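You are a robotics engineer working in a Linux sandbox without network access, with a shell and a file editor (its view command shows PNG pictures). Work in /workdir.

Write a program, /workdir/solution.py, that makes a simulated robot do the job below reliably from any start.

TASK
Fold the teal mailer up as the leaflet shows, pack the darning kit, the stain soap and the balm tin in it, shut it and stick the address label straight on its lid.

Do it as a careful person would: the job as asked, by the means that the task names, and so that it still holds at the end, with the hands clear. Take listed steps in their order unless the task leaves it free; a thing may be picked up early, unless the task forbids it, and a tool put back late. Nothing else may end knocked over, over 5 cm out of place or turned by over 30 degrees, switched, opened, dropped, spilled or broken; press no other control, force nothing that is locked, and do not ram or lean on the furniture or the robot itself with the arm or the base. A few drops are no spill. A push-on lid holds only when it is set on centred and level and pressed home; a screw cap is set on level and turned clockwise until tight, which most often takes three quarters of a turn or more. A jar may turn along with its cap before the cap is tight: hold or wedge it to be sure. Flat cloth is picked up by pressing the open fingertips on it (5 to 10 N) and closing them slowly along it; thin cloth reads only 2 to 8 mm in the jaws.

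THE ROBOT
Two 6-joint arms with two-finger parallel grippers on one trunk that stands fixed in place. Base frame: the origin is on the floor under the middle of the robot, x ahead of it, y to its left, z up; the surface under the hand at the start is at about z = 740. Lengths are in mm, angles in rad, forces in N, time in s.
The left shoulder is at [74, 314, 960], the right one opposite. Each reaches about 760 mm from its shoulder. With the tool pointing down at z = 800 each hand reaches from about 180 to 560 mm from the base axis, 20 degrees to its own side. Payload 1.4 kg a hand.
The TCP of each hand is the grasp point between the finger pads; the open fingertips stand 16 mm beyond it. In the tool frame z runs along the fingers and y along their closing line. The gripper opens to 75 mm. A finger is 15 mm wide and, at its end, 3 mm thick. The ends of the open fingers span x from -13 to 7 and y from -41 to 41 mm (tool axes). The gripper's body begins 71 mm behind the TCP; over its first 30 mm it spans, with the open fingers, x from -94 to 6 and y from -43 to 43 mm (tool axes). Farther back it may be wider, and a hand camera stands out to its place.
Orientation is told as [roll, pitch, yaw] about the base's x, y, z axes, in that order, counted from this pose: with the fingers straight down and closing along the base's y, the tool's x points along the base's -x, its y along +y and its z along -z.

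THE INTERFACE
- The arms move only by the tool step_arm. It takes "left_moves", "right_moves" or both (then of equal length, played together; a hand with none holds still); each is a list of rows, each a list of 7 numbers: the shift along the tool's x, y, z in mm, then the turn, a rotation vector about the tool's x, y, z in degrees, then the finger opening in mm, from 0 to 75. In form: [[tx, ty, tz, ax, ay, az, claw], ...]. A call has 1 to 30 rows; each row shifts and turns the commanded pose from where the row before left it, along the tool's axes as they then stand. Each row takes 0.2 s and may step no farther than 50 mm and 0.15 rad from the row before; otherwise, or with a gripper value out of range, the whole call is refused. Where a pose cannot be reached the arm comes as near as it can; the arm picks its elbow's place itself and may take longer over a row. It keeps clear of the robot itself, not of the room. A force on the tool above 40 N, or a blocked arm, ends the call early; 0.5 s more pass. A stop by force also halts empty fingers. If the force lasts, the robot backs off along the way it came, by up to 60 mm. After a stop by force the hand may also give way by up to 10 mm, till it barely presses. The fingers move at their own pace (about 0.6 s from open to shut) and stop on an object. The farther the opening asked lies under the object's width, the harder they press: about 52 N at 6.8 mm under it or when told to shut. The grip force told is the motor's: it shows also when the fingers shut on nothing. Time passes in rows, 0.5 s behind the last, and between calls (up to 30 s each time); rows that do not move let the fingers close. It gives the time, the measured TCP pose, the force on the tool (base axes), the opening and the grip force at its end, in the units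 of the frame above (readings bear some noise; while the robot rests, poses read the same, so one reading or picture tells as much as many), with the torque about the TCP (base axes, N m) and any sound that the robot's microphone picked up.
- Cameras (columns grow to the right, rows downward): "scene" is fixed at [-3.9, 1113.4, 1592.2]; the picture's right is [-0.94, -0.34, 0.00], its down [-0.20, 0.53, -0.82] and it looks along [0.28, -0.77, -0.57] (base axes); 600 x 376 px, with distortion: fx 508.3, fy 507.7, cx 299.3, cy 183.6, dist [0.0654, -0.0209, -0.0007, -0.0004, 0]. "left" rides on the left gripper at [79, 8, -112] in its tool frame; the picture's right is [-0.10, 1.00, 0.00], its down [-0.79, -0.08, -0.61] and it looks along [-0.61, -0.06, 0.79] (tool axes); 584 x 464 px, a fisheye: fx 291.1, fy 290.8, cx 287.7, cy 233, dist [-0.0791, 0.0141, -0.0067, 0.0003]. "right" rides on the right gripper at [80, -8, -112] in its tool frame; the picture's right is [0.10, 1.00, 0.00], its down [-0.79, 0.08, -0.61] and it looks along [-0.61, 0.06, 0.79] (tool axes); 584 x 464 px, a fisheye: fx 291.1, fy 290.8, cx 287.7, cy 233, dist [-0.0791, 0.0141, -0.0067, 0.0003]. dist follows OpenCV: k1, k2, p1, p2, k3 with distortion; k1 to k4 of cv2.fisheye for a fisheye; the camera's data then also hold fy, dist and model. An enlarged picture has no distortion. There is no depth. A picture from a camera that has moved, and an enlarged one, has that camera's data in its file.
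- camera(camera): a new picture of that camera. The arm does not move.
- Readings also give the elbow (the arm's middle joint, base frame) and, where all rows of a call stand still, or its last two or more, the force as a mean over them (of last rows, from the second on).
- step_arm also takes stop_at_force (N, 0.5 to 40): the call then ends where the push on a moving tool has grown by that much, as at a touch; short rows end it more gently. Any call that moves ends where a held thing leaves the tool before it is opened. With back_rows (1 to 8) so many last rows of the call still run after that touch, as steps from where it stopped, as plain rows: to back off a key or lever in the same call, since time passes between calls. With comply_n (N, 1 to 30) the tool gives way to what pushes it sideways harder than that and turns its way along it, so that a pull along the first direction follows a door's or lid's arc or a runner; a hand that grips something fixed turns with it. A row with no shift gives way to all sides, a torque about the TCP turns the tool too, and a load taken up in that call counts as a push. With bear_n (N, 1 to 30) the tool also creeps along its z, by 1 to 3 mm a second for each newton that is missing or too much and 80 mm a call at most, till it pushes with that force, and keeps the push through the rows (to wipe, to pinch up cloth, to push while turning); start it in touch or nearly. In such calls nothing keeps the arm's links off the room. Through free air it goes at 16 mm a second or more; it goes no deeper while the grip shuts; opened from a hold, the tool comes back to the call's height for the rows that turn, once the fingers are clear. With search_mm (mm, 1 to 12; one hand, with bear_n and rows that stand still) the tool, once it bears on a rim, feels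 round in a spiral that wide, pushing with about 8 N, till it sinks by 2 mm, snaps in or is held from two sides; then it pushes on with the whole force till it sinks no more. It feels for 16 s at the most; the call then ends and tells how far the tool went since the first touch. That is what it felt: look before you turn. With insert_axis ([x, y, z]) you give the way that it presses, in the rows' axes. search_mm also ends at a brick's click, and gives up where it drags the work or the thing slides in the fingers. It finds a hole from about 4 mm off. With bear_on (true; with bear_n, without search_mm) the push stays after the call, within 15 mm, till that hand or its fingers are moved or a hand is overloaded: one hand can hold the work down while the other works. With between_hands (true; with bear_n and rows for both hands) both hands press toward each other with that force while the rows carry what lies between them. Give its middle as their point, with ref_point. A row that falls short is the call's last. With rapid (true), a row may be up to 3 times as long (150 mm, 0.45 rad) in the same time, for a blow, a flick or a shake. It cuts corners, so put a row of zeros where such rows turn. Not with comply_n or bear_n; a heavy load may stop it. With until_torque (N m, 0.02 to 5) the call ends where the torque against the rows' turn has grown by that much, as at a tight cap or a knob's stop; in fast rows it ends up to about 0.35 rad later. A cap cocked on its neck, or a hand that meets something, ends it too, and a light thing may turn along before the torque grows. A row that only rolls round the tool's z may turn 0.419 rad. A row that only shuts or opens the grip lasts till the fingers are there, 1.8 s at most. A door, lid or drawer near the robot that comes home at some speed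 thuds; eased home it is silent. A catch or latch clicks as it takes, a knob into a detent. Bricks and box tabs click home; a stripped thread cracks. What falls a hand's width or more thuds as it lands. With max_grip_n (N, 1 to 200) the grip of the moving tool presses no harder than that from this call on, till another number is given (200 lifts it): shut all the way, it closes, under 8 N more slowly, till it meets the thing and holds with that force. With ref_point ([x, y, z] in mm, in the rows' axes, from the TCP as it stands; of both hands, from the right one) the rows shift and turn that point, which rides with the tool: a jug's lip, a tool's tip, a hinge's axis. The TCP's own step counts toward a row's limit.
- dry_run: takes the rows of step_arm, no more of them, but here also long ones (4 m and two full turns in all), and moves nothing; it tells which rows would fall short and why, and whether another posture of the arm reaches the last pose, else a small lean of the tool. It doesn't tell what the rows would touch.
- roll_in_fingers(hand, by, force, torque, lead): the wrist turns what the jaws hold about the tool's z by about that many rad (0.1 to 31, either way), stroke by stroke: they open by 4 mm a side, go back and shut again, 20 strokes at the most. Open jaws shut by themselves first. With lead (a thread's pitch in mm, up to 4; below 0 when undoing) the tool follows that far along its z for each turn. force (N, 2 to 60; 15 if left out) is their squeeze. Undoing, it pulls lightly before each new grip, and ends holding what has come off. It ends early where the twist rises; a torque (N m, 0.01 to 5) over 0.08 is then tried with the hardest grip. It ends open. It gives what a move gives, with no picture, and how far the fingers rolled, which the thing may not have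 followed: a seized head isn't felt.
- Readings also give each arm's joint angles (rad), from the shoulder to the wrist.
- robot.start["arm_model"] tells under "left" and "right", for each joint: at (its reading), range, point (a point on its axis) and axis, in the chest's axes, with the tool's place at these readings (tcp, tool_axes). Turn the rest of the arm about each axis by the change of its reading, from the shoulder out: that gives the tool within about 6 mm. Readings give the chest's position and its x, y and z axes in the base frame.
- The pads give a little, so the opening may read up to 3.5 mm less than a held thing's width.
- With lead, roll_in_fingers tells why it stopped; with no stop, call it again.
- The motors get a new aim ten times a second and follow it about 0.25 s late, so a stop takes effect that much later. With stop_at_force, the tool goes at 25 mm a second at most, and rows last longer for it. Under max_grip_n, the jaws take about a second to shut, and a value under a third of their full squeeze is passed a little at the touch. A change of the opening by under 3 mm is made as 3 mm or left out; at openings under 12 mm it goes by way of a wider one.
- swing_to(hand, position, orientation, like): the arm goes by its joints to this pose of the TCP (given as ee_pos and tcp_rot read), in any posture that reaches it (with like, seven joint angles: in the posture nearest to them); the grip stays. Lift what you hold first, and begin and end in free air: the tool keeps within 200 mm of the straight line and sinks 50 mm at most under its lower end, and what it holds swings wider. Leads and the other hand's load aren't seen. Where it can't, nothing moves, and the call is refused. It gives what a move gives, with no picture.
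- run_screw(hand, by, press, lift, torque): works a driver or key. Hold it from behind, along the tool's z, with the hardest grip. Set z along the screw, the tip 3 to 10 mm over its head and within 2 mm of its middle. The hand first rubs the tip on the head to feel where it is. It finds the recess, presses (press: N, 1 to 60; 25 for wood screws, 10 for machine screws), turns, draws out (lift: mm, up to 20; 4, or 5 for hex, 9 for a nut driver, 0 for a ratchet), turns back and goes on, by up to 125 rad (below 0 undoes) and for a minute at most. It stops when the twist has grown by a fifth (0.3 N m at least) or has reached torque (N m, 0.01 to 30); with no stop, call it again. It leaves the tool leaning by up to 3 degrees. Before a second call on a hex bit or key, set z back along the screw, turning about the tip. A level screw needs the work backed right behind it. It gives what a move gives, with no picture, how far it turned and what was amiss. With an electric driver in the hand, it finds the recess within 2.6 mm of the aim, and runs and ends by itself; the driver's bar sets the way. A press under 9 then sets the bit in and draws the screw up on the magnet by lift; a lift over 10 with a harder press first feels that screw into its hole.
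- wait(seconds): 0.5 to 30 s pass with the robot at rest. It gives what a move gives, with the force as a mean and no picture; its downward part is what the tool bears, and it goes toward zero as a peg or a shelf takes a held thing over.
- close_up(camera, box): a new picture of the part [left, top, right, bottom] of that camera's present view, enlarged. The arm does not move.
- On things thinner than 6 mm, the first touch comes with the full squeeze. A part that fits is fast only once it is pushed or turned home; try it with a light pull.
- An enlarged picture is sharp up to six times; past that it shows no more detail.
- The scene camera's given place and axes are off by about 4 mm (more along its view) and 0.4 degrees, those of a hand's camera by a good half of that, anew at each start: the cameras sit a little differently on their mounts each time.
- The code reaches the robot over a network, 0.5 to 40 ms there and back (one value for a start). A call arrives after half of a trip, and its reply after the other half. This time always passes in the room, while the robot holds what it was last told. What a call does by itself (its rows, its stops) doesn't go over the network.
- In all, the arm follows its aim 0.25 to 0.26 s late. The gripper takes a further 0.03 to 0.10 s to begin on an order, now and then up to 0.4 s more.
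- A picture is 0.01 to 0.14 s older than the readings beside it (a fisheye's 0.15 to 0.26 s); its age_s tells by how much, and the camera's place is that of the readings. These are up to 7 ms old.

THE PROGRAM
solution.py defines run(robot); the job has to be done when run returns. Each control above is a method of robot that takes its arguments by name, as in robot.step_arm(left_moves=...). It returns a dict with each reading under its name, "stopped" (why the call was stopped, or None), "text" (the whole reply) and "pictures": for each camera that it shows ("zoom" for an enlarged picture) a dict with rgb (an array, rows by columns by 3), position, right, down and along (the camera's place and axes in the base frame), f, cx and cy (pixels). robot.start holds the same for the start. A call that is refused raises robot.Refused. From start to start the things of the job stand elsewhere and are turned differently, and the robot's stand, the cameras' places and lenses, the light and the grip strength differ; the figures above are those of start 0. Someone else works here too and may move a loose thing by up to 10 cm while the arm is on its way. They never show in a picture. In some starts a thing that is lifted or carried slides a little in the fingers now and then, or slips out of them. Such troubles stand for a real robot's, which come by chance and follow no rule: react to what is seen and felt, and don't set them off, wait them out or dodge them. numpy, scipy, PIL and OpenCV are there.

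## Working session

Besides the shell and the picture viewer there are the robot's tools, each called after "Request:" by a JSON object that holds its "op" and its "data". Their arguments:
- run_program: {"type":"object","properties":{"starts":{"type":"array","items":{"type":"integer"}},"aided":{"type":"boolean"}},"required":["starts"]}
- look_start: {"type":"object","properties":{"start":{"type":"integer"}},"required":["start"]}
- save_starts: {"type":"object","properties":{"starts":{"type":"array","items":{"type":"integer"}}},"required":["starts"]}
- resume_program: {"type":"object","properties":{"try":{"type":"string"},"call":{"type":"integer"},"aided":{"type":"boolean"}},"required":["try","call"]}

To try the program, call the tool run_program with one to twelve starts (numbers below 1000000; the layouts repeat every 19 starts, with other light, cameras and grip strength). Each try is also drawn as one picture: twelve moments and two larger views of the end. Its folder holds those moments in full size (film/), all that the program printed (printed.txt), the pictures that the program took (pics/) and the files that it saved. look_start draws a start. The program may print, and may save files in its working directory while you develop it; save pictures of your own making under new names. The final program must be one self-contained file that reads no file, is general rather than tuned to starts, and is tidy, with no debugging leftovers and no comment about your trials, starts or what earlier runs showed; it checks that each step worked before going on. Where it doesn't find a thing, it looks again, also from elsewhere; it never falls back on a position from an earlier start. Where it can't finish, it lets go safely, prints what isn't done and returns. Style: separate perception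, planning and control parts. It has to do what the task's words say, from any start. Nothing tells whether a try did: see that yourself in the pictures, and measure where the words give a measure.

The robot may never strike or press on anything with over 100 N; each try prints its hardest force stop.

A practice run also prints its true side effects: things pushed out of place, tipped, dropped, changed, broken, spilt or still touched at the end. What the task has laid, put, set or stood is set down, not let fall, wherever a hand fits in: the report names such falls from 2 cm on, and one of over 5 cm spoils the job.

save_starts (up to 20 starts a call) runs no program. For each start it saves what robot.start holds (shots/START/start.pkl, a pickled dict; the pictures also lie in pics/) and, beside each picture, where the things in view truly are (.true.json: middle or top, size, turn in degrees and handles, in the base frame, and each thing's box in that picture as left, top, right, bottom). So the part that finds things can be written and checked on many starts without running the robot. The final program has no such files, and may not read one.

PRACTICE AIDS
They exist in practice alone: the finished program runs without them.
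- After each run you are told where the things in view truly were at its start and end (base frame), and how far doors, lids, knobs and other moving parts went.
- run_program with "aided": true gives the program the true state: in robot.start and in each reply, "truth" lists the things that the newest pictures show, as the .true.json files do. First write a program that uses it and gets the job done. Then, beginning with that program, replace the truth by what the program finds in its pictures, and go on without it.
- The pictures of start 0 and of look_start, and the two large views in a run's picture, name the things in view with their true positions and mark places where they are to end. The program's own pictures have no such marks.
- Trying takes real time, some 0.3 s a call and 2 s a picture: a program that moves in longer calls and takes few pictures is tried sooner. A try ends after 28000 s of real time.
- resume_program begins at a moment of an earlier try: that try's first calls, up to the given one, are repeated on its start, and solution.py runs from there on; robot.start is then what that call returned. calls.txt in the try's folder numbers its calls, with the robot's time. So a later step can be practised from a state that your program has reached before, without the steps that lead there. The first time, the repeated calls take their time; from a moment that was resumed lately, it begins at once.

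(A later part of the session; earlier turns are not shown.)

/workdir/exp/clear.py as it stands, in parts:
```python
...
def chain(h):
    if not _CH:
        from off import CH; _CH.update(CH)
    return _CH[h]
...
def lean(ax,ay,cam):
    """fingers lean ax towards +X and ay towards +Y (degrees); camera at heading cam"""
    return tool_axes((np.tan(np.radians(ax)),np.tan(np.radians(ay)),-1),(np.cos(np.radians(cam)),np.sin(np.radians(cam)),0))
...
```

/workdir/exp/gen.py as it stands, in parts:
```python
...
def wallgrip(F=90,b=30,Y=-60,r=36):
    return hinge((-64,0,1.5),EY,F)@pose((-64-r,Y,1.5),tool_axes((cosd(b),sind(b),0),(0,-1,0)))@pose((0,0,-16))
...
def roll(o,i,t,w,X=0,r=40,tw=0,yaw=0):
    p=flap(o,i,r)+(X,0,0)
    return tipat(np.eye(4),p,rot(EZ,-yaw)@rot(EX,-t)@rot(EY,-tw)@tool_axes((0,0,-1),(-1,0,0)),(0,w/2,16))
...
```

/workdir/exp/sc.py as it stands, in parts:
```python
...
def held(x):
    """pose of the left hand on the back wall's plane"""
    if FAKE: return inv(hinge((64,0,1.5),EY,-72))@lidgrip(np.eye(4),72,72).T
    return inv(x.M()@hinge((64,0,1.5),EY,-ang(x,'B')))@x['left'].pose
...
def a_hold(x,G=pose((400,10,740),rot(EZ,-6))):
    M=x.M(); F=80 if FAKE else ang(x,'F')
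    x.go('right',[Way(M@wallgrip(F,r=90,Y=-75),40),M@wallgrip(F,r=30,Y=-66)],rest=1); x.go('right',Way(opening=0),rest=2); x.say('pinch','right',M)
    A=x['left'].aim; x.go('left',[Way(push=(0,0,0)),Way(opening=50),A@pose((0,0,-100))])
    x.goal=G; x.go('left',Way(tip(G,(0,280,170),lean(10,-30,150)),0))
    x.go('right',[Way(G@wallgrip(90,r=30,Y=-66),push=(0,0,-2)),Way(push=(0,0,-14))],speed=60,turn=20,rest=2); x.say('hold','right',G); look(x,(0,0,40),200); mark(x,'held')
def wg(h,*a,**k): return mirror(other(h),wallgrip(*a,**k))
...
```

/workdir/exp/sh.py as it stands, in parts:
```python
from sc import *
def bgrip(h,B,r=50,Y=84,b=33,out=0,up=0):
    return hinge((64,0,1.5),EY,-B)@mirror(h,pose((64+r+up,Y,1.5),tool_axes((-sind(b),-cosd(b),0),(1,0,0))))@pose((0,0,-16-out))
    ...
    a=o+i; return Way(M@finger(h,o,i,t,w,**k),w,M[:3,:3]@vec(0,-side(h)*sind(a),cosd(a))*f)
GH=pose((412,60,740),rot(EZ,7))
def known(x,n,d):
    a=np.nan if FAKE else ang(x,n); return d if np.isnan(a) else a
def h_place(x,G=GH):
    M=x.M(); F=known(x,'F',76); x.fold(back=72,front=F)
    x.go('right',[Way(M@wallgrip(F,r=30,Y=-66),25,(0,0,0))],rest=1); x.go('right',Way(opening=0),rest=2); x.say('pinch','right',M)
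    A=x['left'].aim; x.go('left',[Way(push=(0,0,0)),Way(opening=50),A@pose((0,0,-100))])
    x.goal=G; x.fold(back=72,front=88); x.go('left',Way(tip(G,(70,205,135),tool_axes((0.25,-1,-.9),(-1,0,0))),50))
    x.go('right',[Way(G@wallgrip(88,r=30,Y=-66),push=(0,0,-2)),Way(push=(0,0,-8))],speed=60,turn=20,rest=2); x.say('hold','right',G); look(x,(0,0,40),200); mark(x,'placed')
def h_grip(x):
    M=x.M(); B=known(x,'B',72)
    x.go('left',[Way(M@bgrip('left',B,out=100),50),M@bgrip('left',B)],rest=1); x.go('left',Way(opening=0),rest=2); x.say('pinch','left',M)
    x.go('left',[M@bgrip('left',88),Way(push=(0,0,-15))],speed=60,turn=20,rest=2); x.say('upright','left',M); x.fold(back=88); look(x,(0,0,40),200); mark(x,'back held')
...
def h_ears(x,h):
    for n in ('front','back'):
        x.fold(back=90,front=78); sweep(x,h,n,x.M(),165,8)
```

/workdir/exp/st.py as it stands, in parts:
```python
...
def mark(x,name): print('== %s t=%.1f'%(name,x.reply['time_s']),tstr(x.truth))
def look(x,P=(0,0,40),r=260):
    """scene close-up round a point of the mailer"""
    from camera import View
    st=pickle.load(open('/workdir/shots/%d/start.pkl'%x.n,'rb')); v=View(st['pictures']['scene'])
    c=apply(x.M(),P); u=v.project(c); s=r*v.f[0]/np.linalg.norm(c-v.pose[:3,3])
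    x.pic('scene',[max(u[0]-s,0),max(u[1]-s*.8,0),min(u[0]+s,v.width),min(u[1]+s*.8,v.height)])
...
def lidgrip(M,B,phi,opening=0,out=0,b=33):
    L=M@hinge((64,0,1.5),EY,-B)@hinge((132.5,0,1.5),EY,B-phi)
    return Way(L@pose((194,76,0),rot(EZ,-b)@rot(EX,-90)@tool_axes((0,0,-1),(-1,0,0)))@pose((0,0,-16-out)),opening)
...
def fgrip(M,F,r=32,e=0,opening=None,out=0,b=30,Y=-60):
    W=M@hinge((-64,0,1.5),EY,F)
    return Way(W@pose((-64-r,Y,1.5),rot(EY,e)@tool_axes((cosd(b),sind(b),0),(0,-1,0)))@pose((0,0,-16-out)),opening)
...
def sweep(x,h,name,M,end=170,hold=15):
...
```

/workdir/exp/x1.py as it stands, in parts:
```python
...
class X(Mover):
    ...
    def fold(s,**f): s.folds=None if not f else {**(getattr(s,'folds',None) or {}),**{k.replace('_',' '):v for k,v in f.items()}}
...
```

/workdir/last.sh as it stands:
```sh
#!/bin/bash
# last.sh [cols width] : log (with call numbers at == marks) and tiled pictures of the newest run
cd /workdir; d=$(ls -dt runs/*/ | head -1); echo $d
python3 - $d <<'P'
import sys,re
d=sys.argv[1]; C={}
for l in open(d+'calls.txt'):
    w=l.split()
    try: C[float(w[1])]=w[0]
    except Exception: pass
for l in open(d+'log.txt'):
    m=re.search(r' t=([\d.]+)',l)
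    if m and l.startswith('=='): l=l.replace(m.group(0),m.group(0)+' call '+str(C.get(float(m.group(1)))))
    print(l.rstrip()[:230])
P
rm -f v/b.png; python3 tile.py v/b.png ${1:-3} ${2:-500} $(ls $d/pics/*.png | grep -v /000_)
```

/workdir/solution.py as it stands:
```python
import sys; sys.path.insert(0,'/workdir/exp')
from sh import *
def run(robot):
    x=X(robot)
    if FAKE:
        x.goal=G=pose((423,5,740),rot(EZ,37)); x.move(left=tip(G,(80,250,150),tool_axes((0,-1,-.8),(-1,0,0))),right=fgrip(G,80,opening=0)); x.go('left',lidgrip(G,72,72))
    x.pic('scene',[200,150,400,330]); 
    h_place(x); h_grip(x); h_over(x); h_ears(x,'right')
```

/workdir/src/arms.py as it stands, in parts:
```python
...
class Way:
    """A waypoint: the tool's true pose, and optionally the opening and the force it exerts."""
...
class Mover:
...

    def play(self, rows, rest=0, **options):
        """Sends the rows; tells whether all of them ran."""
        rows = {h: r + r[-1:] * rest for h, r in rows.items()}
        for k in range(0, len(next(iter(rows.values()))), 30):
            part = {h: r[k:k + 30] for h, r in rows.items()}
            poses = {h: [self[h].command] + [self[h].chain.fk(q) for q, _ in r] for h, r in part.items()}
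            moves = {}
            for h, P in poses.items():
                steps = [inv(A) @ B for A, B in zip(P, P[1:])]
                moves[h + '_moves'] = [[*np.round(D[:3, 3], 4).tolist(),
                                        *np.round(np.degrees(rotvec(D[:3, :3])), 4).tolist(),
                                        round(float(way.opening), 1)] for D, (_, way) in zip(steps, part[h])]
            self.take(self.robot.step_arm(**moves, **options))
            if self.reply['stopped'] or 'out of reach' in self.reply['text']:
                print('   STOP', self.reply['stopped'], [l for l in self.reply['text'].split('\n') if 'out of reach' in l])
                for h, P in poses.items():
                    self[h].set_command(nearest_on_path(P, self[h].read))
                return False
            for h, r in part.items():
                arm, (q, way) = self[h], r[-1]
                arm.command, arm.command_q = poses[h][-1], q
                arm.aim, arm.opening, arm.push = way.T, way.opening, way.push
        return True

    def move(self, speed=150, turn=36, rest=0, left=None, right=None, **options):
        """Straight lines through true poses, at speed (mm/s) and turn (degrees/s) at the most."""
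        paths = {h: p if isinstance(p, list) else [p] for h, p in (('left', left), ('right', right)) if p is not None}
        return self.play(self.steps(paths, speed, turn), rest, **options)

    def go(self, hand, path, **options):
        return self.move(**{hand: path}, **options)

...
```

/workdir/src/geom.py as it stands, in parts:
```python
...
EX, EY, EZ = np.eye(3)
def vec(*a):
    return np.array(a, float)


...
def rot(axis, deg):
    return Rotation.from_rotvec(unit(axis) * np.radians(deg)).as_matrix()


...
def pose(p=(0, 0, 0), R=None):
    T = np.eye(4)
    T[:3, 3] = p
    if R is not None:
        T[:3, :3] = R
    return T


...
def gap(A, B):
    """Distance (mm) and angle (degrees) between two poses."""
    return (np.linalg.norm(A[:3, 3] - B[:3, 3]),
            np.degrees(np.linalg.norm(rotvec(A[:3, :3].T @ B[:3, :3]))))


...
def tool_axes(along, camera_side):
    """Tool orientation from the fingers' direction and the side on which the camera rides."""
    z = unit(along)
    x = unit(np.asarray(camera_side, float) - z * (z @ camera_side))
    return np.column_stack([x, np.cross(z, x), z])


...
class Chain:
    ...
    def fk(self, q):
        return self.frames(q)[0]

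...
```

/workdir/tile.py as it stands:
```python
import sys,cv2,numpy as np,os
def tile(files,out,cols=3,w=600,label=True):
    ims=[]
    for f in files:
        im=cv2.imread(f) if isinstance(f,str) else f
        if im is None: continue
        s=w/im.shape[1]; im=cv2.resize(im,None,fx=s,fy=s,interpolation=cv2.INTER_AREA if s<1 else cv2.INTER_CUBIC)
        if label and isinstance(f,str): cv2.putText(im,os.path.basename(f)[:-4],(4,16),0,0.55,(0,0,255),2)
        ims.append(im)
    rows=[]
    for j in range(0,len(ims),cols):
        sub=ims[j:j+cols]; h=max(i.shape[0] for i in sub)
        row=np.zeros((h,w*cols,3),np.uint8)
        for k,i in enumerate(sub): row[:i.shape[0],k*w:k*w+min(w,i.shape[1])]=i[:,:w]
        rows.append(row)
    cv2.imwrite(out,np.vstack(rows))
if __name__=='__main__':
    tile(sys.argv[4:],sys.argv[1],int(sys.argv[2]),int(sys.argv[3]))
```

```bash
cd /workdir && python3 - <<'E'
s=open('src/arms.py').read()
s=s.replace('''    def play(self, rows, rest=0, **options):
        """Sends the rows; tells whether all of them ran."""
        rows = {h: r + r[-1:] * rest for h, r in rows.items()}
''','''    def refined(self, rows):
        """The rows, with those split that step farther than the robot allows."""
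        out = {h: [] for h in rows}
        last = {h: self[h].command_q for h in rows}
        for row in zip(*rows.values()):
            row = dict(zip(rows, row))
            n = 1 + int(max(max(gap(self[h].chain.fk(last[h]), self[h].chain.fk(q)) / vec(46, 8.2))
                            for h, (q, _) in row.items()))
            for h, (q, way) in row.items():
                out[h] += [(last[h] + (q - last[h]) * (i + 1) / n, way) for i in range(n)]
                last[h] = q
        return out

    def play(self, rows, rest=0, **options):
        """Sends the rows; tells whether all of them ran."""
        rows = {h: r + r[-1:] * rest for h, r in self.refined(rows).items()}
''')
open('src/arms.py','w').write(s)
E
python3 fake.py | tail -12
```

```text
[('h_place', 14)] {'left finger/lid': -3.0, 'left finger/tuck': -1.0, 'left finger/left wing': -3.0}
[('h_place', 14)] {'left finger/lid': -3.0, 'left finger/tuck': -1.0, 'left finger/left wing': -3.0, 'right finger/front': -2.0}
[('h_place', 15)] {'right finger/front': -2.0}
[('h_place', 17)] {'right finger/front': -6.0, 'right finger/right front ear': -5.0}
[('h_grip', 20)] {'right finger/front': -2.0, 'left cam/left wing': 1.0}
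[('h_grip', 20)] {'left finger/left back ear': -2.0, 'left cam/left wing': 1.0, 'right finger/front': -2.0}
[('h_grip', 21)] {'left finger/left back ear': -9.0, 'left finger/left wing': -1.0, 'right finger/front': -2.0}
[('h_over', 25)] {'left finger/left back ear': -2.0, 'left cam/left wing': 1.0}
[('sweep', 144)] {'left finger/left back ear': -4.0, 'left finger/left wing': -1.0, 'right finger/right front ear': -2.0}
[('sweep', 144)] {'left finger/left back ear': -4.0, 'left finger/left wing': -1.0}
ok 25 calls 54 s
```

```bash
cd /workdir && sed -i 's/def bgrip(h,B,r=50,Y=84,b=33,/def bgrip(h,B,r=55,Y=86,b=32,/' exp/sh.py && python3 fake.py | tail -7
```

```text
[('h_grip', 20)] {'right finger/front': -2.0, 'left cam/left wing': 5.0}
[('h_grip', 20)] {'left finger/left back ear': -2.0, 'left finger/left wing': -1.0, 'right finger/front': -2.0}
[('h_grip', 21)] {'left finger/left back ear': -8.0, 'left finger/left wing': -3.0, 'right finger/front': -2.0}
[('h_over', 25)] {'left finger/left back ear': -2.0, 'left finger/left wing': -1.0}
[('sweep', 144)] {'left finger/left back ear': -4.0, 'left finger/left wing': -3.0, 'right finger/right front ear': -2.0}
[('sweep', 144)] {'left finger/left back ear': -4.0, 'left finger/left wing': -3.0}
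ok 25 calls 54 s
```

Request:
{"op": "resume_program", "data": {"try": "038_start9", "call": 31, "aided": true}}

```text
start 9: the program crashed; ended at 113 s after 7 calls; force stops 0; side effects: care parcel front is still touched; picture: runs/049_start9/film.png
truly, at the start (base frame, mm): teal mailer middle [436.0, 37.0, 741.0], turned -104.0 degrees; darning kit middle [434.0, 381.0, 748.0], turned -53.0 degrees; teal mailer inside top [440.0, 36.0, 743.0], turned -104.0 degrees; stain soap middle [655.0, 276.0, 748.0], turned -172.0 degrees; balm tin middle [629.0, 367.0, 748.0], turned 85.0 degrees; address label middle [432.0, -355.0, 815.0], turned -90.0 degrees; teal mailer left front ear middle [373.0, 185.0, 741.0], turned to -0.0 degrees (shut 90.0, open 0.0); label feeder middle [470.0, -354.0, 777.0], turned -90.0 degrees; teal mailer left wall top middle [478.0, 207.0, 741.0], turned to 0.0 degrees (shut 90.0, open 0.0); teal mailer left inner wall middle [486.0, 243.0, 741.0], turned to 0.0 degrees (shut 90.0, open 0.0); teal mailer left outer wall middle [469.0, 171.0, 741.0], turned to 0.0 degrees (shut 90.0, open 0.0); teal mailer front wall middle [341.0, 60.0, 741.0], turned to 0.0 degrees (shut 90.0, open 0.0); teal mailer right inner wall middle [385.0, -168.0, 741.0], turned to 0.0 degrees (shut 90.0, open 0.0); teal mailer left back ear middle [560.0, 139.0, 741.0], turned to 0.0 degrees (shut 90.0, open 0.0); teal mailer right wall top middle [394.0, -133.0, 741.0], turned to 0.0 degrees (shut 90.0, open 0.0); teal mailer right front ear middle [311.0, -65.0, 741.0], turned to -0.0 degrees (shut 90.0, open 0.0)
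truly, at the end (base frame, mm): teal mailer middle [447.0, 51.0, 741.0], turned -82.0 degrees; darning kit middle [434.0, 381.0, 748.0], turned -53.0 degrees; teal mailer inside top [451.0, 51.0, 743.0], turned -82.0 degrees; balm tin middle [629.0, 367.0, 748.0], turned 85.0 degrees; address label middle [432.0, -355.0, 815.0], turned -90.0 degrees; teal mailer front wall middle [376.0, 40.0, 774.0], turned to 76.7 degrees (shut 90.0, open 0.0); teal mailer right front ear middle [396.0, -87.0, 773.0], turned to 1.1 degrees (shut 90.0, open 0.0); teal mailer right outer wall middle [467.0, -85.0, 742.0], turned to 0.0 degrees (shut 90.0, open 0.0); teal mailer left lid wing middle [536.0, 182.0, 866.0], turned to 2.3 degrees (shut 90.0, open 0.0); teal mailer right wall top middle [473.0, -122.0, 742.0], turned to 0.4 degrees (shut 90.0, open 0.0); teal mailer left inner wall middle [417.0, 260.0, 742.0], turned to -0.1 degrees (shut 90.0, open 0.0); teal mailer left back ear middle [503.0, 189.0, 772.0], turned to 0.2 degrees (shut 90.0, open 0.0); teal mailer left wall top middle [422.0, 224.0, 742.0], turned to 0.1 degrees (shut 90.0, open 0.0); teal mailer back wall middle [522.0, 62.0, 774.0], turned to 70.9 degrees (shut 90.0, open 0.0); teal mailer right back ear middle [540.0, -66.0, 772.0], turned to -1.2 degrees (shut 90.0, open 0.0); teal mailer left outer wall middle [428.0, 187.0, 742.0], turned to 0.0 degrees (shut 90.0, open 0.0)
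truly, parts that move: teal mailer left front ear turns from 90 (shut) to 0 (open) degrees: -0 at the start, -0 to 1.3 on the way, 1.2 at the end; teal mailer left wall top turns from 90 (shut) to 0 (open) degrees: 0 at the start, 0 to 0.4 on the way, 0.1 at the end; teal mailer left inner wall turns from 90 (shut) to 0 (open) degrees: 0 at the start, -0.1 to 0 on the way, -0.1 at the end; teal mailer left outer wall turns from 90 (shut) to 0 (open) degrees: 0 at the start, 0 to 1.7 on the way, 0 at the end; teal mailer front wall turns from 90 (shut) to 0 (open) degrees: 0 at the start, 0 to 76.7 on the way, 76.7 at the end; teal mailer right inner wall turns from 90 (shut) to 0 (open) degrees: 0 at the start, 0 to 0.6 on the way, 0.6 at the end; teal mailer left back ear turns from 90 (shut) to 0 (open) degrees: 0 at the start, -1.2 to 0.3 on the way, 0.2 at the end; teal mailer right wall top turns from 90 (shut) to 0 (open) degrees: 0 at the start, 0 to 0.8 on the way, 0.4 at the end
Traceback (most recent call last):
  File "solution.py", line 8, in run
    h_place(x); h_grip(x); h_over(x); h_ears(x,'right')
                ~~~~~~^^^
  File "/workdir/exp/sh.py", line 20, in h_grip
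    x.go('left',[Way(M@bgrip('left',B,out=100),50),M@bgrip('left',B)],rest=1); x.go('left',Way(opening=0),rest=2); x.say('pinch','left',M)
    ~~~~^^^^^^^^^^^^^^^^^^^^^^^^^^^^^^^^^^^^^^^^^^^^^^^^^^^^^^^^^^^^^^^^^^^^^
  File "/workdir/src/arms.py", line 170, in go
    return self.move(**{hand: path}, **options)
           ~~~~~~~~~^^^^^^^^^^^^^^^^^^^^^^^^^^^
  File "/workdir/src/arms.py", line 167, in move
    return self.play(self.steps(paths, speed, turn), rest, **options)
                     ~~~~~~~~~~^^^^^^^^^^^^^^^^^^^^
  File "/workdir/src/arms.py", line 122, in steps
    raise Trouble(f'the {h} hand cannot reach {np.round(way.T[:3, 3])} {np.round(q[h], 2)}')
arms.Trouble: the left hand cannot reach [509. 254. 858.] [-0.2  1.2  0.8  1.5  0.7  1.1]
```

```bash
cd /workdir && ./last.sh 2 600
```

```text
runs/049_start9/
pinch tip [-72.7 -55.9  43.4] err [-1.3  9.5 12.4] F [-2.8  1.3  6.5] w3.1 | [424.0, 5.0, 741.0] 38 t0 B=70 F=75.1 L=3 lbe=0.3 lw=-3.2 rbe=-1.2 rfe=1.1 ro=0.4 rt=0.8
hold tip [-42.1 -66.1  42.4] err [21.7 -0.1 10.7] F [ 0.7 -2.9 11.8] w4.3 | [447.0, 51.0, 741.0] 8 t0 B=70.9 F=76.7 lw=2.3 rbe=-1.2 rfe=1.1 rt=0.4
== placed t=113.1 call 38 [447.0, 51.0, 741.0] 8 t0 B=70.9 F=76.7 lw=2.3 rbe=-1.2 rfe=1.1 rt=0.4
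```

View /workdir/v/b.png

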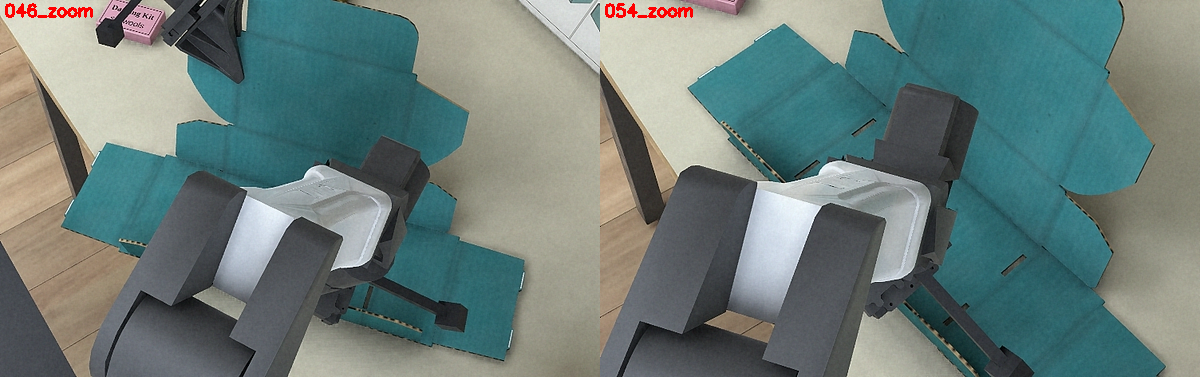

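```bash
cd /workdir && python3 - <<'E'
s=open('exp/sh.py').read()
s=s.replace("""    x.go('right',[Way(M@wallgrip(F,r=30,Y=-66),25,(0,0,0))],rest=1);""","""    x.go('right',[Way(M@wallgrip(F,r=90,Y=-75),40),M@wallgrip(F,r=30,Y=-66)],rest=1);""").replace("GH=pose((412,60,740),rot(EZ,7))","GH=pose((398,60,740),rot(EZ,5))")
s+='''def h_free(x,h):
    A=x[h].aim; x.go(h,[Way(push=(0,0,0)),Way(opening=40),A@pose((0,0,-80))])
'''
open('exp/sh.py','w').write(s)
E
cat > solution.py <<'E'
import sys; sys.path.insert(0,'/workdir/exp')
from sh import *
def run(robot):
    x=X(robot)
    if FAKE:
        x.goal=G=pose((423,5,740),rot(EZ,37)); x.move(left=tip(G,(80,250,150),tool_axes((0,-1,-.8),(-1,0,0))),right=fgrip(G,80,110,opening=0)); x.go('left',lidgrip(G,72,72))
    x.pic('scene',[200,150,400,330]); 
    h_place(x); h_grip(x); h_free(x,'right'); h_ears(x,'right')
E
python3 fake.py | tail -7
```

```text
[('h_place', 14)] {'left finger/lid': -3.0, 'left finger/tuck': -1.0, 'left finger/left wing': -3.0}
[('h_place', 14)] {'left finger/lid': -3.0, 'left finger/tuck': -1.0, 'left finger/left wing': -3.0, 'right finger/front': -2.0}
[('h_place', 15)] {'right finger/front': -2.0}
[('h_place', 17)] {'right finger/front': -7.0, 'right finger/right front ear': -6.0}
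FAIL Trouble('the left hand cannot reach [482. 252. 852.] [-0.3  1.2  1.1  1.6  0.6  1.3]') [('solution.py', 8), ('sh.py', 20)]
```

Request:
{"op": "resume_program", "data": {"try": "038_start9", "call": 39, "aided": true}}

```text
start 9: the program crashed; ended at 133 s after 7 calls; force stops 0; side effects: care parcel front is still touched; picture: runs/050_start9/film.png
truly, at the start (base frame, mm): teal mailer middle [436.0, 37.0, 741.0], turned -104.0 degrees; darning kit middle [434.0, 381.0, 748.0], turned -53.0 degrees; teal mailer inside top [440.0, 36.0, 743.0], turned -104.0 degrees; stain soap middle [655.0, 276.0, 748.0], turned -172.0 degrees; balm tin middle [629.0, 367.0, 748.0], turned 85.0 degrees; address label middle [432.0, -355.0, 815.0], turned -90.0 degrees; teal mailer left front ear middle [373.0, 185.0, 741.0], turned to -0.0 degrees (shut 90.0, open 0.0); label feeder middle [470.0, -354.0, 777.0], turned -90.0 degrees; teal mailer left wall top middle [478.0, 207.0, 741.0], turned to 0.0 degrees (shut 90.0, open 0.0); teal mailer left inner wall middle [486.0, 243.0, 741.0], turned to 0.0 degrees (shut 90.0, open 0.0); teal mailer left outer wall middle [469.0, 171.0, 741.0], turned to 0.0 degrees (shut 90.0, open 0.0); teal mailer front wall middle [341.0, 60.0, 741.0], turned to 0.0 degrees (shut 90.0, open 0.0); teal mailer right inner wall middle [385.0, -168.0, 741.0], turned to 0.0 degrees (shut 90.0, open 0.0); teal mailer left back ear middle [560.0, 139.0, 741.0], turned to 0.0 degrees (shut 90.0, open 0.0); teal mailer right wall top middle [394.0, -133.0, 741.0], turned to 0.0 degrees (shut 90.0, open 0.0); teal mailer right front ear middle [311.0, -65.0, 741.0], turned to -0.0 degrees (shut 90.0, open 0.0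)
truly, at the end (base frame, mm): teal mailer middle [406.0, 58.0, 741.0], turned -85.0 degrees; darning kit middle [434.0, 381.0, 748.0], turned -53.0 degrees; teal mailer inside top [410.0, 59.0, 743.0], turned -85.0 degrees; stain soap middle [655.0, 276.0, 748.0], turned -172.0 degrees; balm tin middle [629.0, 367.0, 748.0], turned 85.0 degrees; address label middle [432.0, -355.0, 815.0], turned -90.0 degrees; teal mailer right front ear middle [351.0, -76.0, 774.0], turned to -1.1 degrees (shut 90.0, open 0.0); teal mailer front wall middle [341.0, 53.0, 775.0], turned to 86.6 degrees (shut 90.0, open 0.0); teal mailer right outer wall middle [418.0, -79.0, 742.0], turned to 0.0 degrees (shut 90.0, open 0.0); teal mailer left lid wing middle [509.0, 185.0, 863.0], turned to -0.3 degrees (shut 90.0, open 0.0); teal mailer right wall top middle [421.0, -116.0, 742.0], turned to 0.7 degrees (shut 90.0, open 0.0); teal mailer left back ear middle [471.0, 193.0, 772.0], turned to 0.3 degrees (shut 90.0, open 0.0); teal mailer right back ear middle [493.0, -64.0, 772.0], turned to -1.2 degrees (shut 90.0, open 0.0); teal mailer left inner wall middle [389.0, 269.0, 742.0], turned to -0.0 degrees (shut 90.0, open 0.0); teal mailer right inner wall middle [424.0, -153.0, 742.0], turned to 0.6 degrees (shut 90.0, open 0.0); teal mailer left wall top middle [392.0, 233.0, 742.0], turned to 0.3 degrees (shut 90.0, open 0.0)
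truly, parts that move: teal mailer left front ear turns from 90 (shut) to 0 (open) degrees: -0 at the start, -0 to -0 on the way, -0 at the end; teal mailer left wall top turns from 90 (shut) to 0 (open) degrees: 0 at the start, 0 to 0.3 on the way, 0.3 at the end; teal mailer left inner wall turns from 90 (shut) to 0 (open) degrees: 0 at the start, 0 to 0 on the way, -0 at the end; teal mailer left outer wall turns from 90 (shut) to 0 (open) degrees: 0 at the start, 0 to 0.5 on the way, 0.5 at the end; teal mailer front wall turns from 90 (shut) to 0 (open) degrees: 0 at the start, 0 to 86.6 on the way, 86.6 at the end; teal mailer right inner wall turns from 90 (shut) to 0 (open) degrees: 0 at the start, 0 to 0.6 on the way, 0.6 at the end; teal mailer left back ear turns from 90 (shut) to 0 (open) degrees: 0 at the start, 0 to 0.3 on the way, 0.3 at the end; teal mailer right wall top turns from 90 (shut) to 0 (open) degrees: 0 at the start, 0 to 0.8 on the way, 0.7 at the end
Traceback (most recent call last):
  File "solution.py", line 8, in run
    h_place(x); h_grip(x); h_free(x,'right'); h_ears(x,'right')
                ~~~~~~^^^
  File "/workdir/exp/sh.py", line 20, in h_grip
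    x.go('left',[Way(M@bgrip('left',B,out=100),50),M@bgrip('left',B)],rest=1); x.go('left',Way(opening=0),rest=2); x.say('pinch','left',M)
    ~~~~^^^^^^^^^^^^^^^^^^^^^^^^^^^^^^^^^^^^^^^^^^^^^^^^^^^^^^^^^^^^^^^^^^^^^
  File "/workdir/src/arms.py", line 170, in go
    return self.move(**{hand: path}, **options)
           ~~~~~~~~~^^^^^^^^^^^^^^^^^^^^^^^^^^^
  File "/workdir/src/arms.py", line 167, in move
    return self.play(self.steps(paths, speed, turn), rest, **options)
                     ~~~~~~~~~~^^^^^^^^^^^^^^^^^^^^
  File "/workdir/src/arms.py", line 122, in steps
    raise Trouble(f'the {h} hand cannot reach {np.round(way.T[:3, 3])} {np.round(q[h], 2)}')
arms.Trouble: the left hand cannot reach [487. 252. 854.] [-0.3  1.2  1.   1.6  0.7  1.2]
```

```bash
cd /workdir && ./last.sh 3 500
```

```text
runs/050_start9/
pinch tip [-69.  -66.4  32.2] err [ 0.2 -0.4  1.1] F [ 0.3 -0.3  0.6] w2.2 | [422.0, 3.0, 743.0] 37 t1 B=68.8 F=80.1 L=4.2 lbe=0.3 lw=-2 rbe=-1.2 rfe=-1.1 rt=0.8
hold tip [-58.6 -69.7  29.6] err [ 6.2 -3.5 -1.8] F [ 1.3 -0.9  7.9] w2.2 | [406.0, 58.0, 741.0] 5 t0 F=86.6 lbe=0.3 lt=0.3 lw=-0.3 rbe=-1.2 rfe=-1.1 ri=0.6 rt=0.7
== placed t=133.0 call 46 [406.0, 58.0, 741.0] 5 t0 F=86.6 lbe=0.3 lt=0.3 lw=-0.3 rbe=-1.2 rfe=-1.1 ri=0.6 rt=0.7
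```

View /workdir/v/b.png

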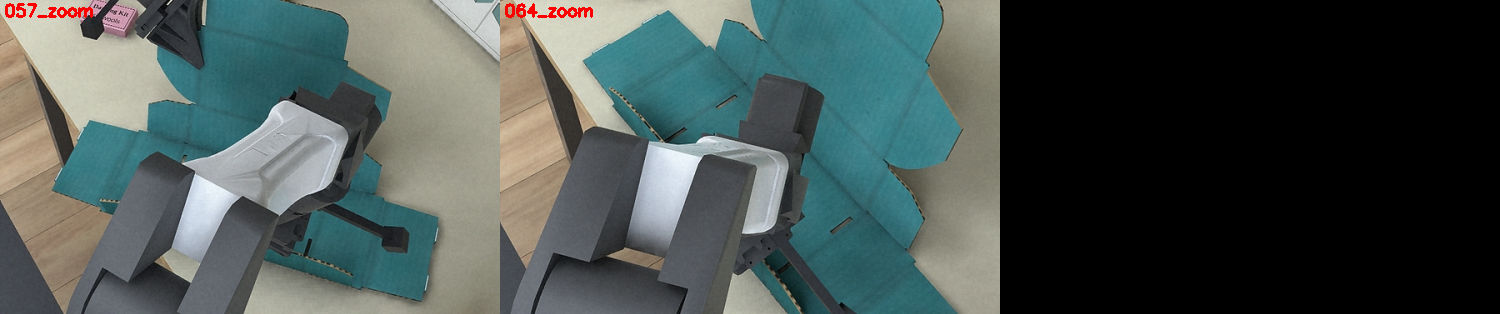

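```bash
cd /workdir && python3 - <<'E'
s=open('exp/sh.py').read()
s=s.replace("GH=pose((398,60,740),rot(EZ,5))","GH=pose((398,60,740),rot(EZ,10))").replace("M@bgrip('left',B,out=100),50","M@bgrip('left',B+2,out=90),50")
open('exp/sh.py','w').write(s)
E
python3 fake.py | tail -7
```

```text
[('h_grip', 20)] {'right finger/front': -2.0, 'left cam/left wing': 5.0}
[('h_grip', 20)] {'left finger/left back ear': -2.0, 'left finger/left wing': -1.0, 'right finger/front': -2.0}
[('h_grip', 21)] {'left finger/left back ear': -8.0, 'left finger/left wing': -3.0, 'right finger/front': -2.0}
[('h_free', 33)] {'left finger/left back ear': -2.0, 'left finger/left wing': -1.0}
[('sweep', 144)] {'left finger/left back ear': -4.0, 'left finger/left wing': -3.0, 'right finger/right front ear': -2.0}
[('sweep', 144)] {'left finger/left back ear': -4.0, 'left finger/left wing': -3.0}
ok 22 calls 51 s
```

Request:
{"op": "resume_program", "data": {"try": "038_start9", "call": 39, "aided": true}}

```text
start 9: the program ran to its end; ended at 184 s after 22 calls; force stops 0; side effects: care parcel back is still touched; care parcel left back ear is still touched; picture: runs/051_start9/film.png
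truly, at the start (base frame, mm): teal mailer middle [436.0, 37.0, 741.0], turned -104.0 degrees; darning kit middle [434.0, 381.0, 748.0], turned -53.0 degrees; teal mailer inside top [440.0, 36.0, 743.0], turned -104.0 degrees; stain soap middle [655.0, 276.0, 748.0], turned -172.0 degrees; balm tin middle [629.0, 367.0, 748.0], turned 85.0 degrees; address label middle [432.0, -355.0, 815.0], turned -90.0 degrees; teal mailer left front ear middle [373.0, 185.0, 741.0], turned to -0.0 degrees (shut 90.0, open 0.0); label feeder middle [470.0, -354.0, 777.0], turned -90.0 degrees; teal mailer left wall top middle [478.0, 207.0, 741.0], turned to 0.0 degrees (shut 90.0, open 0.0); teal mailer left inner wall middle [486.0, 243.0, 741.0], turned to 0.0 degrees (shut 90.0, open 0.0); teal mailer left outer wall middle [469.0, 171.0, 741.0], turned to 0.0 degrees (shut 90.0, open 0.0); teal mailer front wall middle [341.0, 60.0, 741.0], turned to 0.0 degrees (shut 90.0, open 0.0); teal mailer right inner wall middle [385.0, -168.0, 741.0], turned to 0.0 degrees (shut 90.0, open 0.0); teal mailer left back ear middle [560.0, 139.0, 741.0], turned to 0.0 degrees (shut 90.0, open 0.0); teal mailer right wall top middle [394.0, -133.0, 741.0], turned to 0.0 degrees (shut 90.0, open 0.0); teal mailer right front ear middle [311.0, -65.0, 741.0], turned to -0.0 degrees (shut 90.0, open 0.0)
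truly, at the end (base frame, mm): teal mailer middle [422.0, 67.0, 745.0], turned -77.0 degrees; darning kit middle [434.0, 381.0, 748.0], turned -53.0 degrees; teal mailer inside top [426.0, 68.0, 746.0], turned -77.0 degrees; stain soap middle [655.0, 276.0, 748.0], turned -172.0 degrees; balm tin middle [629.0, 367.0, 748.0], turned 85.0 degrees; address label middle [432.0, -355.0, 815.0], turned -90.0 degrees; teal mailer left back ear middle [456.0, 208.0, 773.0], turned to -0.3 degrees (shut 90.0, open 0.0); teal mailer left lid wing middle [462.0, 201.0, 872.0], turned to -0.3 degrees (shut 90.0, open 0.0); teal mailer right inner wall middle [470.0, -140.0, 749.0], turned to 1.2 degrees (shut 90.0, open 0.0); teal mailer right wall top middle [461.0, -104.0, 748.0], turned to 0.9 degrees (shut 90.0, open 0.0); teal mailer right back ear middle [487.0, -35.0, 782.0], turned to 58.2 degrees (shut 90.0, open 0.0); teal mailer right outer wall middle [453.0, -67.0, 748.0], turned to -2.1 degrees (shut 90.0, open 0.0); teal mailer left outer wall middle [391.0, 200.0, 742.0], turned to 1.9 degrees (shut 90.0, open 0.0); teal mailer back wall middle [485.0, 82.0, 779.0], turned to 88.2 degrees (shut 90.0, open 0.0); teal mailer right lid wing middle [516.0, -28.0, 880.0], turned to -1.5 degrees (shut 90.0, open 0.0); teal mailer left wall top middle [382.0, 237.0, 742.0], turned to 0.7 degrees (shut 90.0, open 0.0)
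truly, parts that move: teal mailer left front ear turns from 90 (shut) to 0 (open) degrees: -0 at the start, -0 to -0 on the way, -0 at the end; teal mailer left wall top turns from 90 (shut) to 0 (open) degrees: 0 at the start, 0 to 0.7 on the way, 0.7 at the end; teal mailer left inner wall turns from 90 (shut) to 0 (open) degrees: 0 at the start, 0 to 0 on the way, -0 at the end; teal mailer left outer wall turns from 90 (shut) to 0 (open) degrees: 0 at the start, 0 to 2.2 on the way, 1.9 at the end; teal mailer front wall turns from 90 (shut) to 0 (open) degrees: 0 at the start, 0 to 116.3 on the way, 116.3 at the end; teal mailer right inner wall turns from 90 (shut) to 0 (open) degrees: 0 at the start, 0 to 1.2 on the way, 1.2 at the end; teal mailer left back ear turns from 90 (shut) to 0 (open) degrees: 0 at the start, -2.3 to 0.8 on the way, -0.3 at the end; teal mailer right wall top turns from 90 (shut) to 0 (open) degrees: 0 at the start, 0 to 6.2 on the way, 0.9 at the end
```

```bash
cd /workdir && ./last.sh 3 500
```

```text
runs/051_start9/
pinch tip [-69.  -66.4  32.2] err [ 0.2 -0.4  1.1] F [ 0.3 -0.3  0.6] w2.2 | [422.0, 3.0, 743.0] 37 t1 B=68.8 F=80.1 L=4.2 lbe=0.3 lw=-2 rbe=-1.2 rfe=-1.1 rt=0.8
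hold tip [-58.7 -71.1  29.7] err [ 6.  -4.9 -1.7] F [2.6 0.  7.7] w2.2 | [407.0, 57.0, 742.0] 10 t0 F=86.6 lbe=0.3 lt=0.3 lw=-0.3 rbe=-1.2 rfe=-1.1 ri=0.6 rt=0.7
== placed t=133.1 call 46 [407.0, 57.0, 742.0] 10 t0 F=86.6 lbe=0.3 lt=0.3 lw=-0.3 rbe=-1.2 rfe=-1.1 ri=0.6 rt=0.7
pinch tip [82.  86.8 53.8] err [1.  0.8 0. ] F [-0.   0.4  0.6] w2.4 | [407.0, 57.0, 741.0] 10 t0 B=71.9 F=86.5 L=-0.4 lbe=0.6 lt=0.3 lw=-0.3 rfe=-1.1 rt=0.7
upright tip [66.8 87.9 54.2] err [ 0.9  1.9 -2.3] F [ 0.2  0.8 14.6] w2.4 | [407.0, 57.0, 741.0] 10 t0 B=87.4 F=86.4 L=-0.4 lbe=0.8 lt=0.3 lw=-0.3 rfe=-1.1 rt=0.7
== back held t=142.7 call 50 [407.0, 57.0, 741.0] 10 t0 B=87.4 F=86.4 L=-0.4 lbe=0.8 lt=0.3 lw=-0.3 rfe=-1.1 rt=0.7
front ear tip [-45.7 -97.8   9.2] err [  0.5 -35.2  -3.8] F [ -1.9 -12.5   7.3] w0.0 | [423.0, 64.0, 745.0] 14 t2 B=88.1 F=116.3 L=-0.4 lbe=-1.4 lo=2.2 lt=0.6 lw=-0.3 rfe=20.2 ro=-8.7 rt=6.2
== front ear t=164.5 call 56 [423.0, 64.0, 745.0] 14 t2 B=88.2 L=-0.4 lbe=-1.3 lo=1.8 lt=0.7 lw=-0.3 rfe=9.3 ri=1.2 ro=-2.1 rt=1.1
back ear tip [  48.  -101.7    9.1] err [  2.  -38.8  -4.5] F [-3.6 -9.4  2.9] w0.0 | [425.0, 65.0, 744.0] 15 t2 B=88.1 lbe=-2.3 lo=1.6 lt=0.7 lw=-0.3 rbe=100 rfe=9.3 ri=1.2 ro=-2.1 rt=0.9
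== back ear t=184.0 call 61 [422.0, 67.0, 745.0] 13 t2 B=88.2 lbe=-0.3 lo=1.9 lt=0.7 lw=-0.3 rbe=58.2 ri=1.2 ro=-2.1 rt=0.9 rw=-1.5
```

View /workdir/v/b.png

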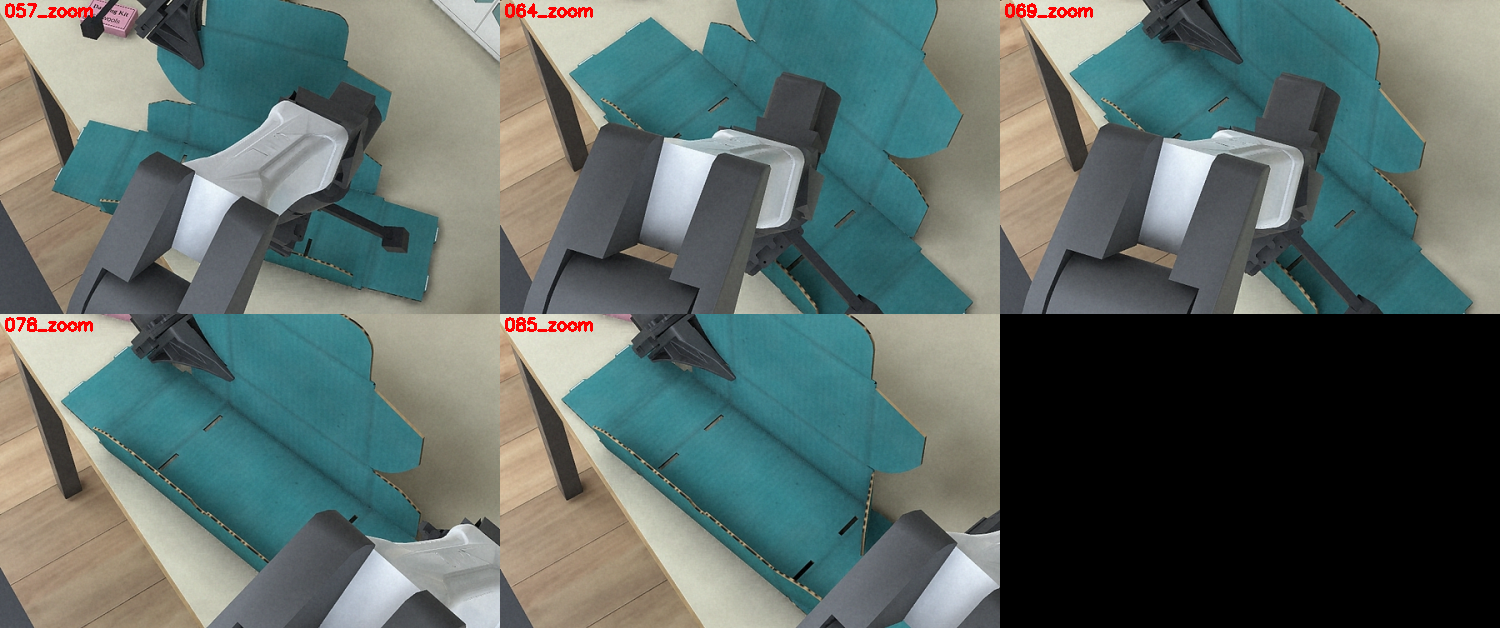

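```bash
cd /workdir
cat >> exp/sh.py <<'E'
def h_front(x,h,G,F=80):
    look(x,(0,0,40),200); M=x.M(); F=known(x,'F',F); x.fold(front=F)
    x.go(h,[Way(M@wg(h,F,r=100,Y=-90),40),M@wg(h,F,r=80,Y=-80),M@wg(h,F,r=30,Y=-66)],rest=1); x.go(h,Way(opening=0),rest=2); x.say('pinch',h,M)
    x.goal=G; x.fold(); x.go(h,[Way(G@wg(h,90,r=30,Y=-66),push=(0,0,-2)),Way(push=(0,0,-14))],speed=60,turn=20,rest=2); x.say('hold',h,G); look(x,(0,0,40),200); mark(x,'held')
def h_back(x):
    M=x.M(); A=x['left'].aim; x.fold(back=72,front=85,right_front_ear=88,right_back_ear=88)
    x.go('left',[Way(push=(0,0,0)),Way(opening=40),A@pose((0,0,-70)),Way(tip(M,(0,205,135),tool_axes((0.25,-1,-.9),(-1,0,0))),50)]); look(x,(0,0,40),200)
    h_grip(x)
E
cat > solution.py <<'E'
import sys; sys.path.insert(0,'/workdir/exp')
from sh import *
def run(robot):
    x=X(robot)
    if FAKE:
        x.goal=G=pose((423,5,740),rot(EZ,37)); x.move(left=tip(G,(80,250,150),tool_axes((0,-1,-.8),(-1,0,0))),right=fgrip(G,80,110,opening=0)); x.go('left',lidgrip(G,72,72))
    x.pic('scene',[200,150,400,330]); M=x.M(); x.fold(back=72,front=80)
    x.go('right',Way(pose((330,-200,900),lean(10,20,200)),0))
    A=x['left'].aim; x.go('left',[Way(push=(0,0,0)),Way(opening=50),A@pose((0,0,-100)),Way(tip(M,(0,200,150),tool_axes((0,-1,-1.2),(-1,0,0))),40)])
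    h_front(x,'left',pose((395,60,740),rot(EZ,8)))
    for n in ('front','back'):
        x.fold(back=72,front=90); sweep(x,'right',n,x.M(),165,8)
    h_back(x)
E
python3 fake.py
```

```text
[] {'left finger/lid': -3.0, 'left finger/tuck': -1.0, 'left finger/left wing': -3.0}
[('h_front', 36)] {'left finger/front': -2.0}
[('sweep', 144)] {'left finger/front': -2.0}
[('sweep', 144)] {'left finger/front': -2.0}
[('h_grip', 20)] {'left cam/left wing': 5.0}
[('h_grip', 20)] {'left finger/left back ear': -2.0, 'left finger/left wing': -1.0}
[('h_grip', 21)] {'left finger/left back ear': -8.0, 'left finger/left wing': -3.0}
ok 24 calls 58 s
```

Request:
{"op": "resume_program", "data": {"try": "038_start9", "call": 39, "aided": true}}

```text
start 9: the program ran to its end; ended at 192 s after 24 calls; force stops 0; side effects: care parcel back is still touched; care parcel left back ear is still touched; picture: runs/052_start9/film.png
truly, at the start (base frame, mm): teal mailer middle [436.0, 37.0, 741.0], turned -104.0 degrees; darning kit middle [434.0, 381.0, 748.0], turned -53.0 degrees; teal mailer inside top [440.0, 36.0, 743.0], turned -104.0 degrees; stain soap middle [655.0, 276.0, 748.0], turned -172.0 degrees; balm tin middle [629.0, 367.0, 748.0], turned 85.0 degrees; address label middle [432.0, -355.0, 815.0], turned -90.0 degrees; teal mailer left front ear middle [373.0, 185.0, 741.0], turned to -0.0 degrees (shut 90.0, open 0.0); label feeder middle [470.0, -354.0, 777.0], turned -90.0 degrees; teal mailer left wall top middle [478.0, 207.0, 741.0], turned to 0.0 degrees (shut 90.0, open 0.0); teal mailer left inner wall middle [486.0, 243.0, 741.0], turned to 0.0 degrees (shut 90.0, open 0.0); teal mailer left outer wall middle [469.0,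 171.0, 741.0], turned to 0.0 degrees (shut 90.0, open 0.0); teal mailer front wall middle [341.0, 60.0, 741.0], turned to 0.0 degrees (shut 90.0, open 0.0); teal mailer right inner wall middle [385.0, -168.0, 741.0], turned to 0.0 degrees (shut 90.0, open 0.0); teal mailer left back ear middle [560.0, 139.0, 741.0], turned to 0.0 degrees (shut 90.0, open 0.0); teal mailer right wall top middle [394.0, -133.0, 741.0], turned to 0.0 degrees (shut 90.0, open 0.0); teal mailer right front ear middle [311.0, -65.0, 741.0], turned to -0.0 degrees (shut 90.0, open 0.0)
truly, at the end (base frame, mm): teal mailer middle [405.0, 54.0, 743.0], turned -81.0 degrees; darning kit middle [434.0, 381.0, 748.0], turned -53.0 degrees; teal mailer inside top [409.0, 55.0, 744.0], turned -81.0 degrees; stain soap middle [655.0, 276.0, 748.0], turned -172.0 degrees; balm tin middle [629.0, 367.0, 748.0], turned 85.0 degrees; address label middle [432.0, -355.0, 815.0], turned -90.0 degrees; teal mailer left back ear middle [451.0, 192.0, 774.0], turned to -0.2 degrees (shut 90.0, open 0.0); teal mailer left lid wing middle [457.0, 183.0, 872.0], turned to -0.3 degrees (shut 90.0, open 0.0); teal mailer right inner wall middle [437.0, -155.0, 746.0], turned to 0.5 degrees (shut 90.0, open 0.0); teal mailer right wall top middle [432.0, -118.0, 745.0], turned to 0.6 degrees (shut 90.0, open 0.0); teal mailer right outer wall middle [426.0, -82.0, 744.0], turned to -0.0 degrees (shut 90.0, open 0.0); teal mailer left outer wall middle [384.0, 190.0, 742.0], turned to 0.7 degrees (shut 90.0, open 0.0); teal mailer right back ear middle [458.0, -44.0, 778.0], turned to 78.1 degrees (shut 90.0, open 0.0); teal mailer back wall middle [470.0, 65.0, 777.0], turned to 87.0 degrees (shut 90.0, open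 0.0); teal mailer right lid wing middle [492.0, -50.0, 875.0], turned to 1.3 degrees (shut 90.0, open 0.0); teal mailer left wall top middle [379.0, 227.0, 742.0], turned to 0.4 degrees (shut 90.0, open 0.0)
truly, parts that move: teal mailer left front ear turns from 90 (shut) to 0 (open) degrees: -0 at the start, -1.1 to -0 on the way, -1.1 at the end; teal mailer left wall top turns from 90 (shut) to 0 (open) degrees: 0 at the start, 0 to 0.4 on the way, 0.4 at the end; teal mailer left inner wall turns from 90 (shut) to 0 (open) degrees: 0 at the start, 0 to 0 on the way, -0 at the end; teal mailer left outer wall turns from 90 (shut) to 0 (open) degrees: 0 at the start, 0 to 1.5 on the way, 0.7 at the end; teal mailer front wall turns from 90 (shut) to 0 (open) degrees: 0 at the start, 0 to 88.9 on the way, 88.8 at the end; teal mailer right inner wall turns from 90 (shut) to 0 (open) degrees: 0 at the start, 0 to 0.5 on the way, 0.5 at the end; teal mailer left back ear turns from 90 (shut) to 0 (open) degrees: 0 at the start, -0.2 to 0.3 on the way, -0.2 at the end; teal mailer right wall top turns from 90 (shut) to 0 (open) degrees: 0 at the start, 0 to 0.8 on the way, 0.6 at the end
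```

```bash
cd /workdir && ./last.sh 3 400
```

```text
runs/052_start9/
pinch tip [-67.9  66.3  32.3] err [1.3 0.3 1.3] F [-0.5  0.2  0.5] w2.2 | [421.0, 3.0, 742.0] 36 t0 B=69.8 F=79.8 L=0.7 lbe=0.3 lfe=-1.1 lo=0.4 lt=0.4 lw=-0.3 rfe=-1.1
hold tip [-58.8  58.3  32. ] err [ 4.8 -7.5  0.4] F [-1.8 -3.3 12.5] w2.2 | [402.0, 48.0, 744.0] 8 t2 B=70.1 F=88.6 lbe=0.3 lfe=-1.1 lo=1.5 lt=0.4 rfe=-1.1 ri=0.5 rt=0.6
== held t=139.2 call 47 [402.0, 48.0, 744.0] 8 t2 B=70.1 F=88.6 lbe=0.3 lfe=-1.1 lo=1.5 lt=0.4 rfe=-1.1 ri=0.5 rt=0.6
front ear tip [-39.8 -64.4  11.6] err [ 6.3 -3.  -2.4] F [ 2.7 -0.5 -0.8] w0.0 | [401.0, 48.0, 744.0] 8 t1 B=70.1 F=88.6 lfe=-1.1 lo=1.3 lt=0.4 rbe=-1.2 rfe=153.9 ri=0.5 rt=0.6
== front ear t=157.3 call 52 [401.0, 49.0, 743.0] 7 t1 F=88.6 lbe=0.3 lfe=-1.1 lo=1 lt=0.4 rbe=-1.2 rfe=90.6 ri=0.5 rt=0.6
back ear tip [ 40.5 -65.1  10.5] err [-5.5 -3.7 -3.3] F [-3.1 -2.1  0.6] w0.0 | [404.0, 55.0, 743.0] 9 t1 B=72.8 F=88.9 lfe=-1.1 lo=0.8 lt=0.4 rbe=132.5 rfe=108.1 rt=0.6 rw=1.3
== back ear t=177.1 call 57 [403.0, 55.0, 742.0] 8 t0 F=88.8 lfe=-1.1 lo=0.7 lt=0.4 rbe=78.2 rfe=90.6 ri=0.5 rt=0.6 rw=1.3
pinch tip [82.6 86.7 55.2] err [1.6 0.8 1.4] F [0.1 0.1 0.8] w2.4 | [404.0, 55.0, 742.0] 8 t0 B=72 lo=0.5 lw=-0.3 rbe=78.1 rfe=90.5 ri=0.5 rt=0.6
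upright tip [67.3 87.6 55.4] err [ 1.4  1.6 -1.1] F [-0.5  0.5 16.8] w2.4 | [405.0, 54.0, 743.0] 9 t1 B=87 lo=0.7 lt=0.4 lw=-0.3 rbe=78.1 ri=0.5 rt=0.6 rw=1.3
== back held t=191.7 call 63 [405.0, 54.0, 743.0] 9 t1 B=87 lo=0.7 lt=0.4 lw=-0.3 rbe=78.1 ri=0.5 rt=0.6 rw=1.3
```

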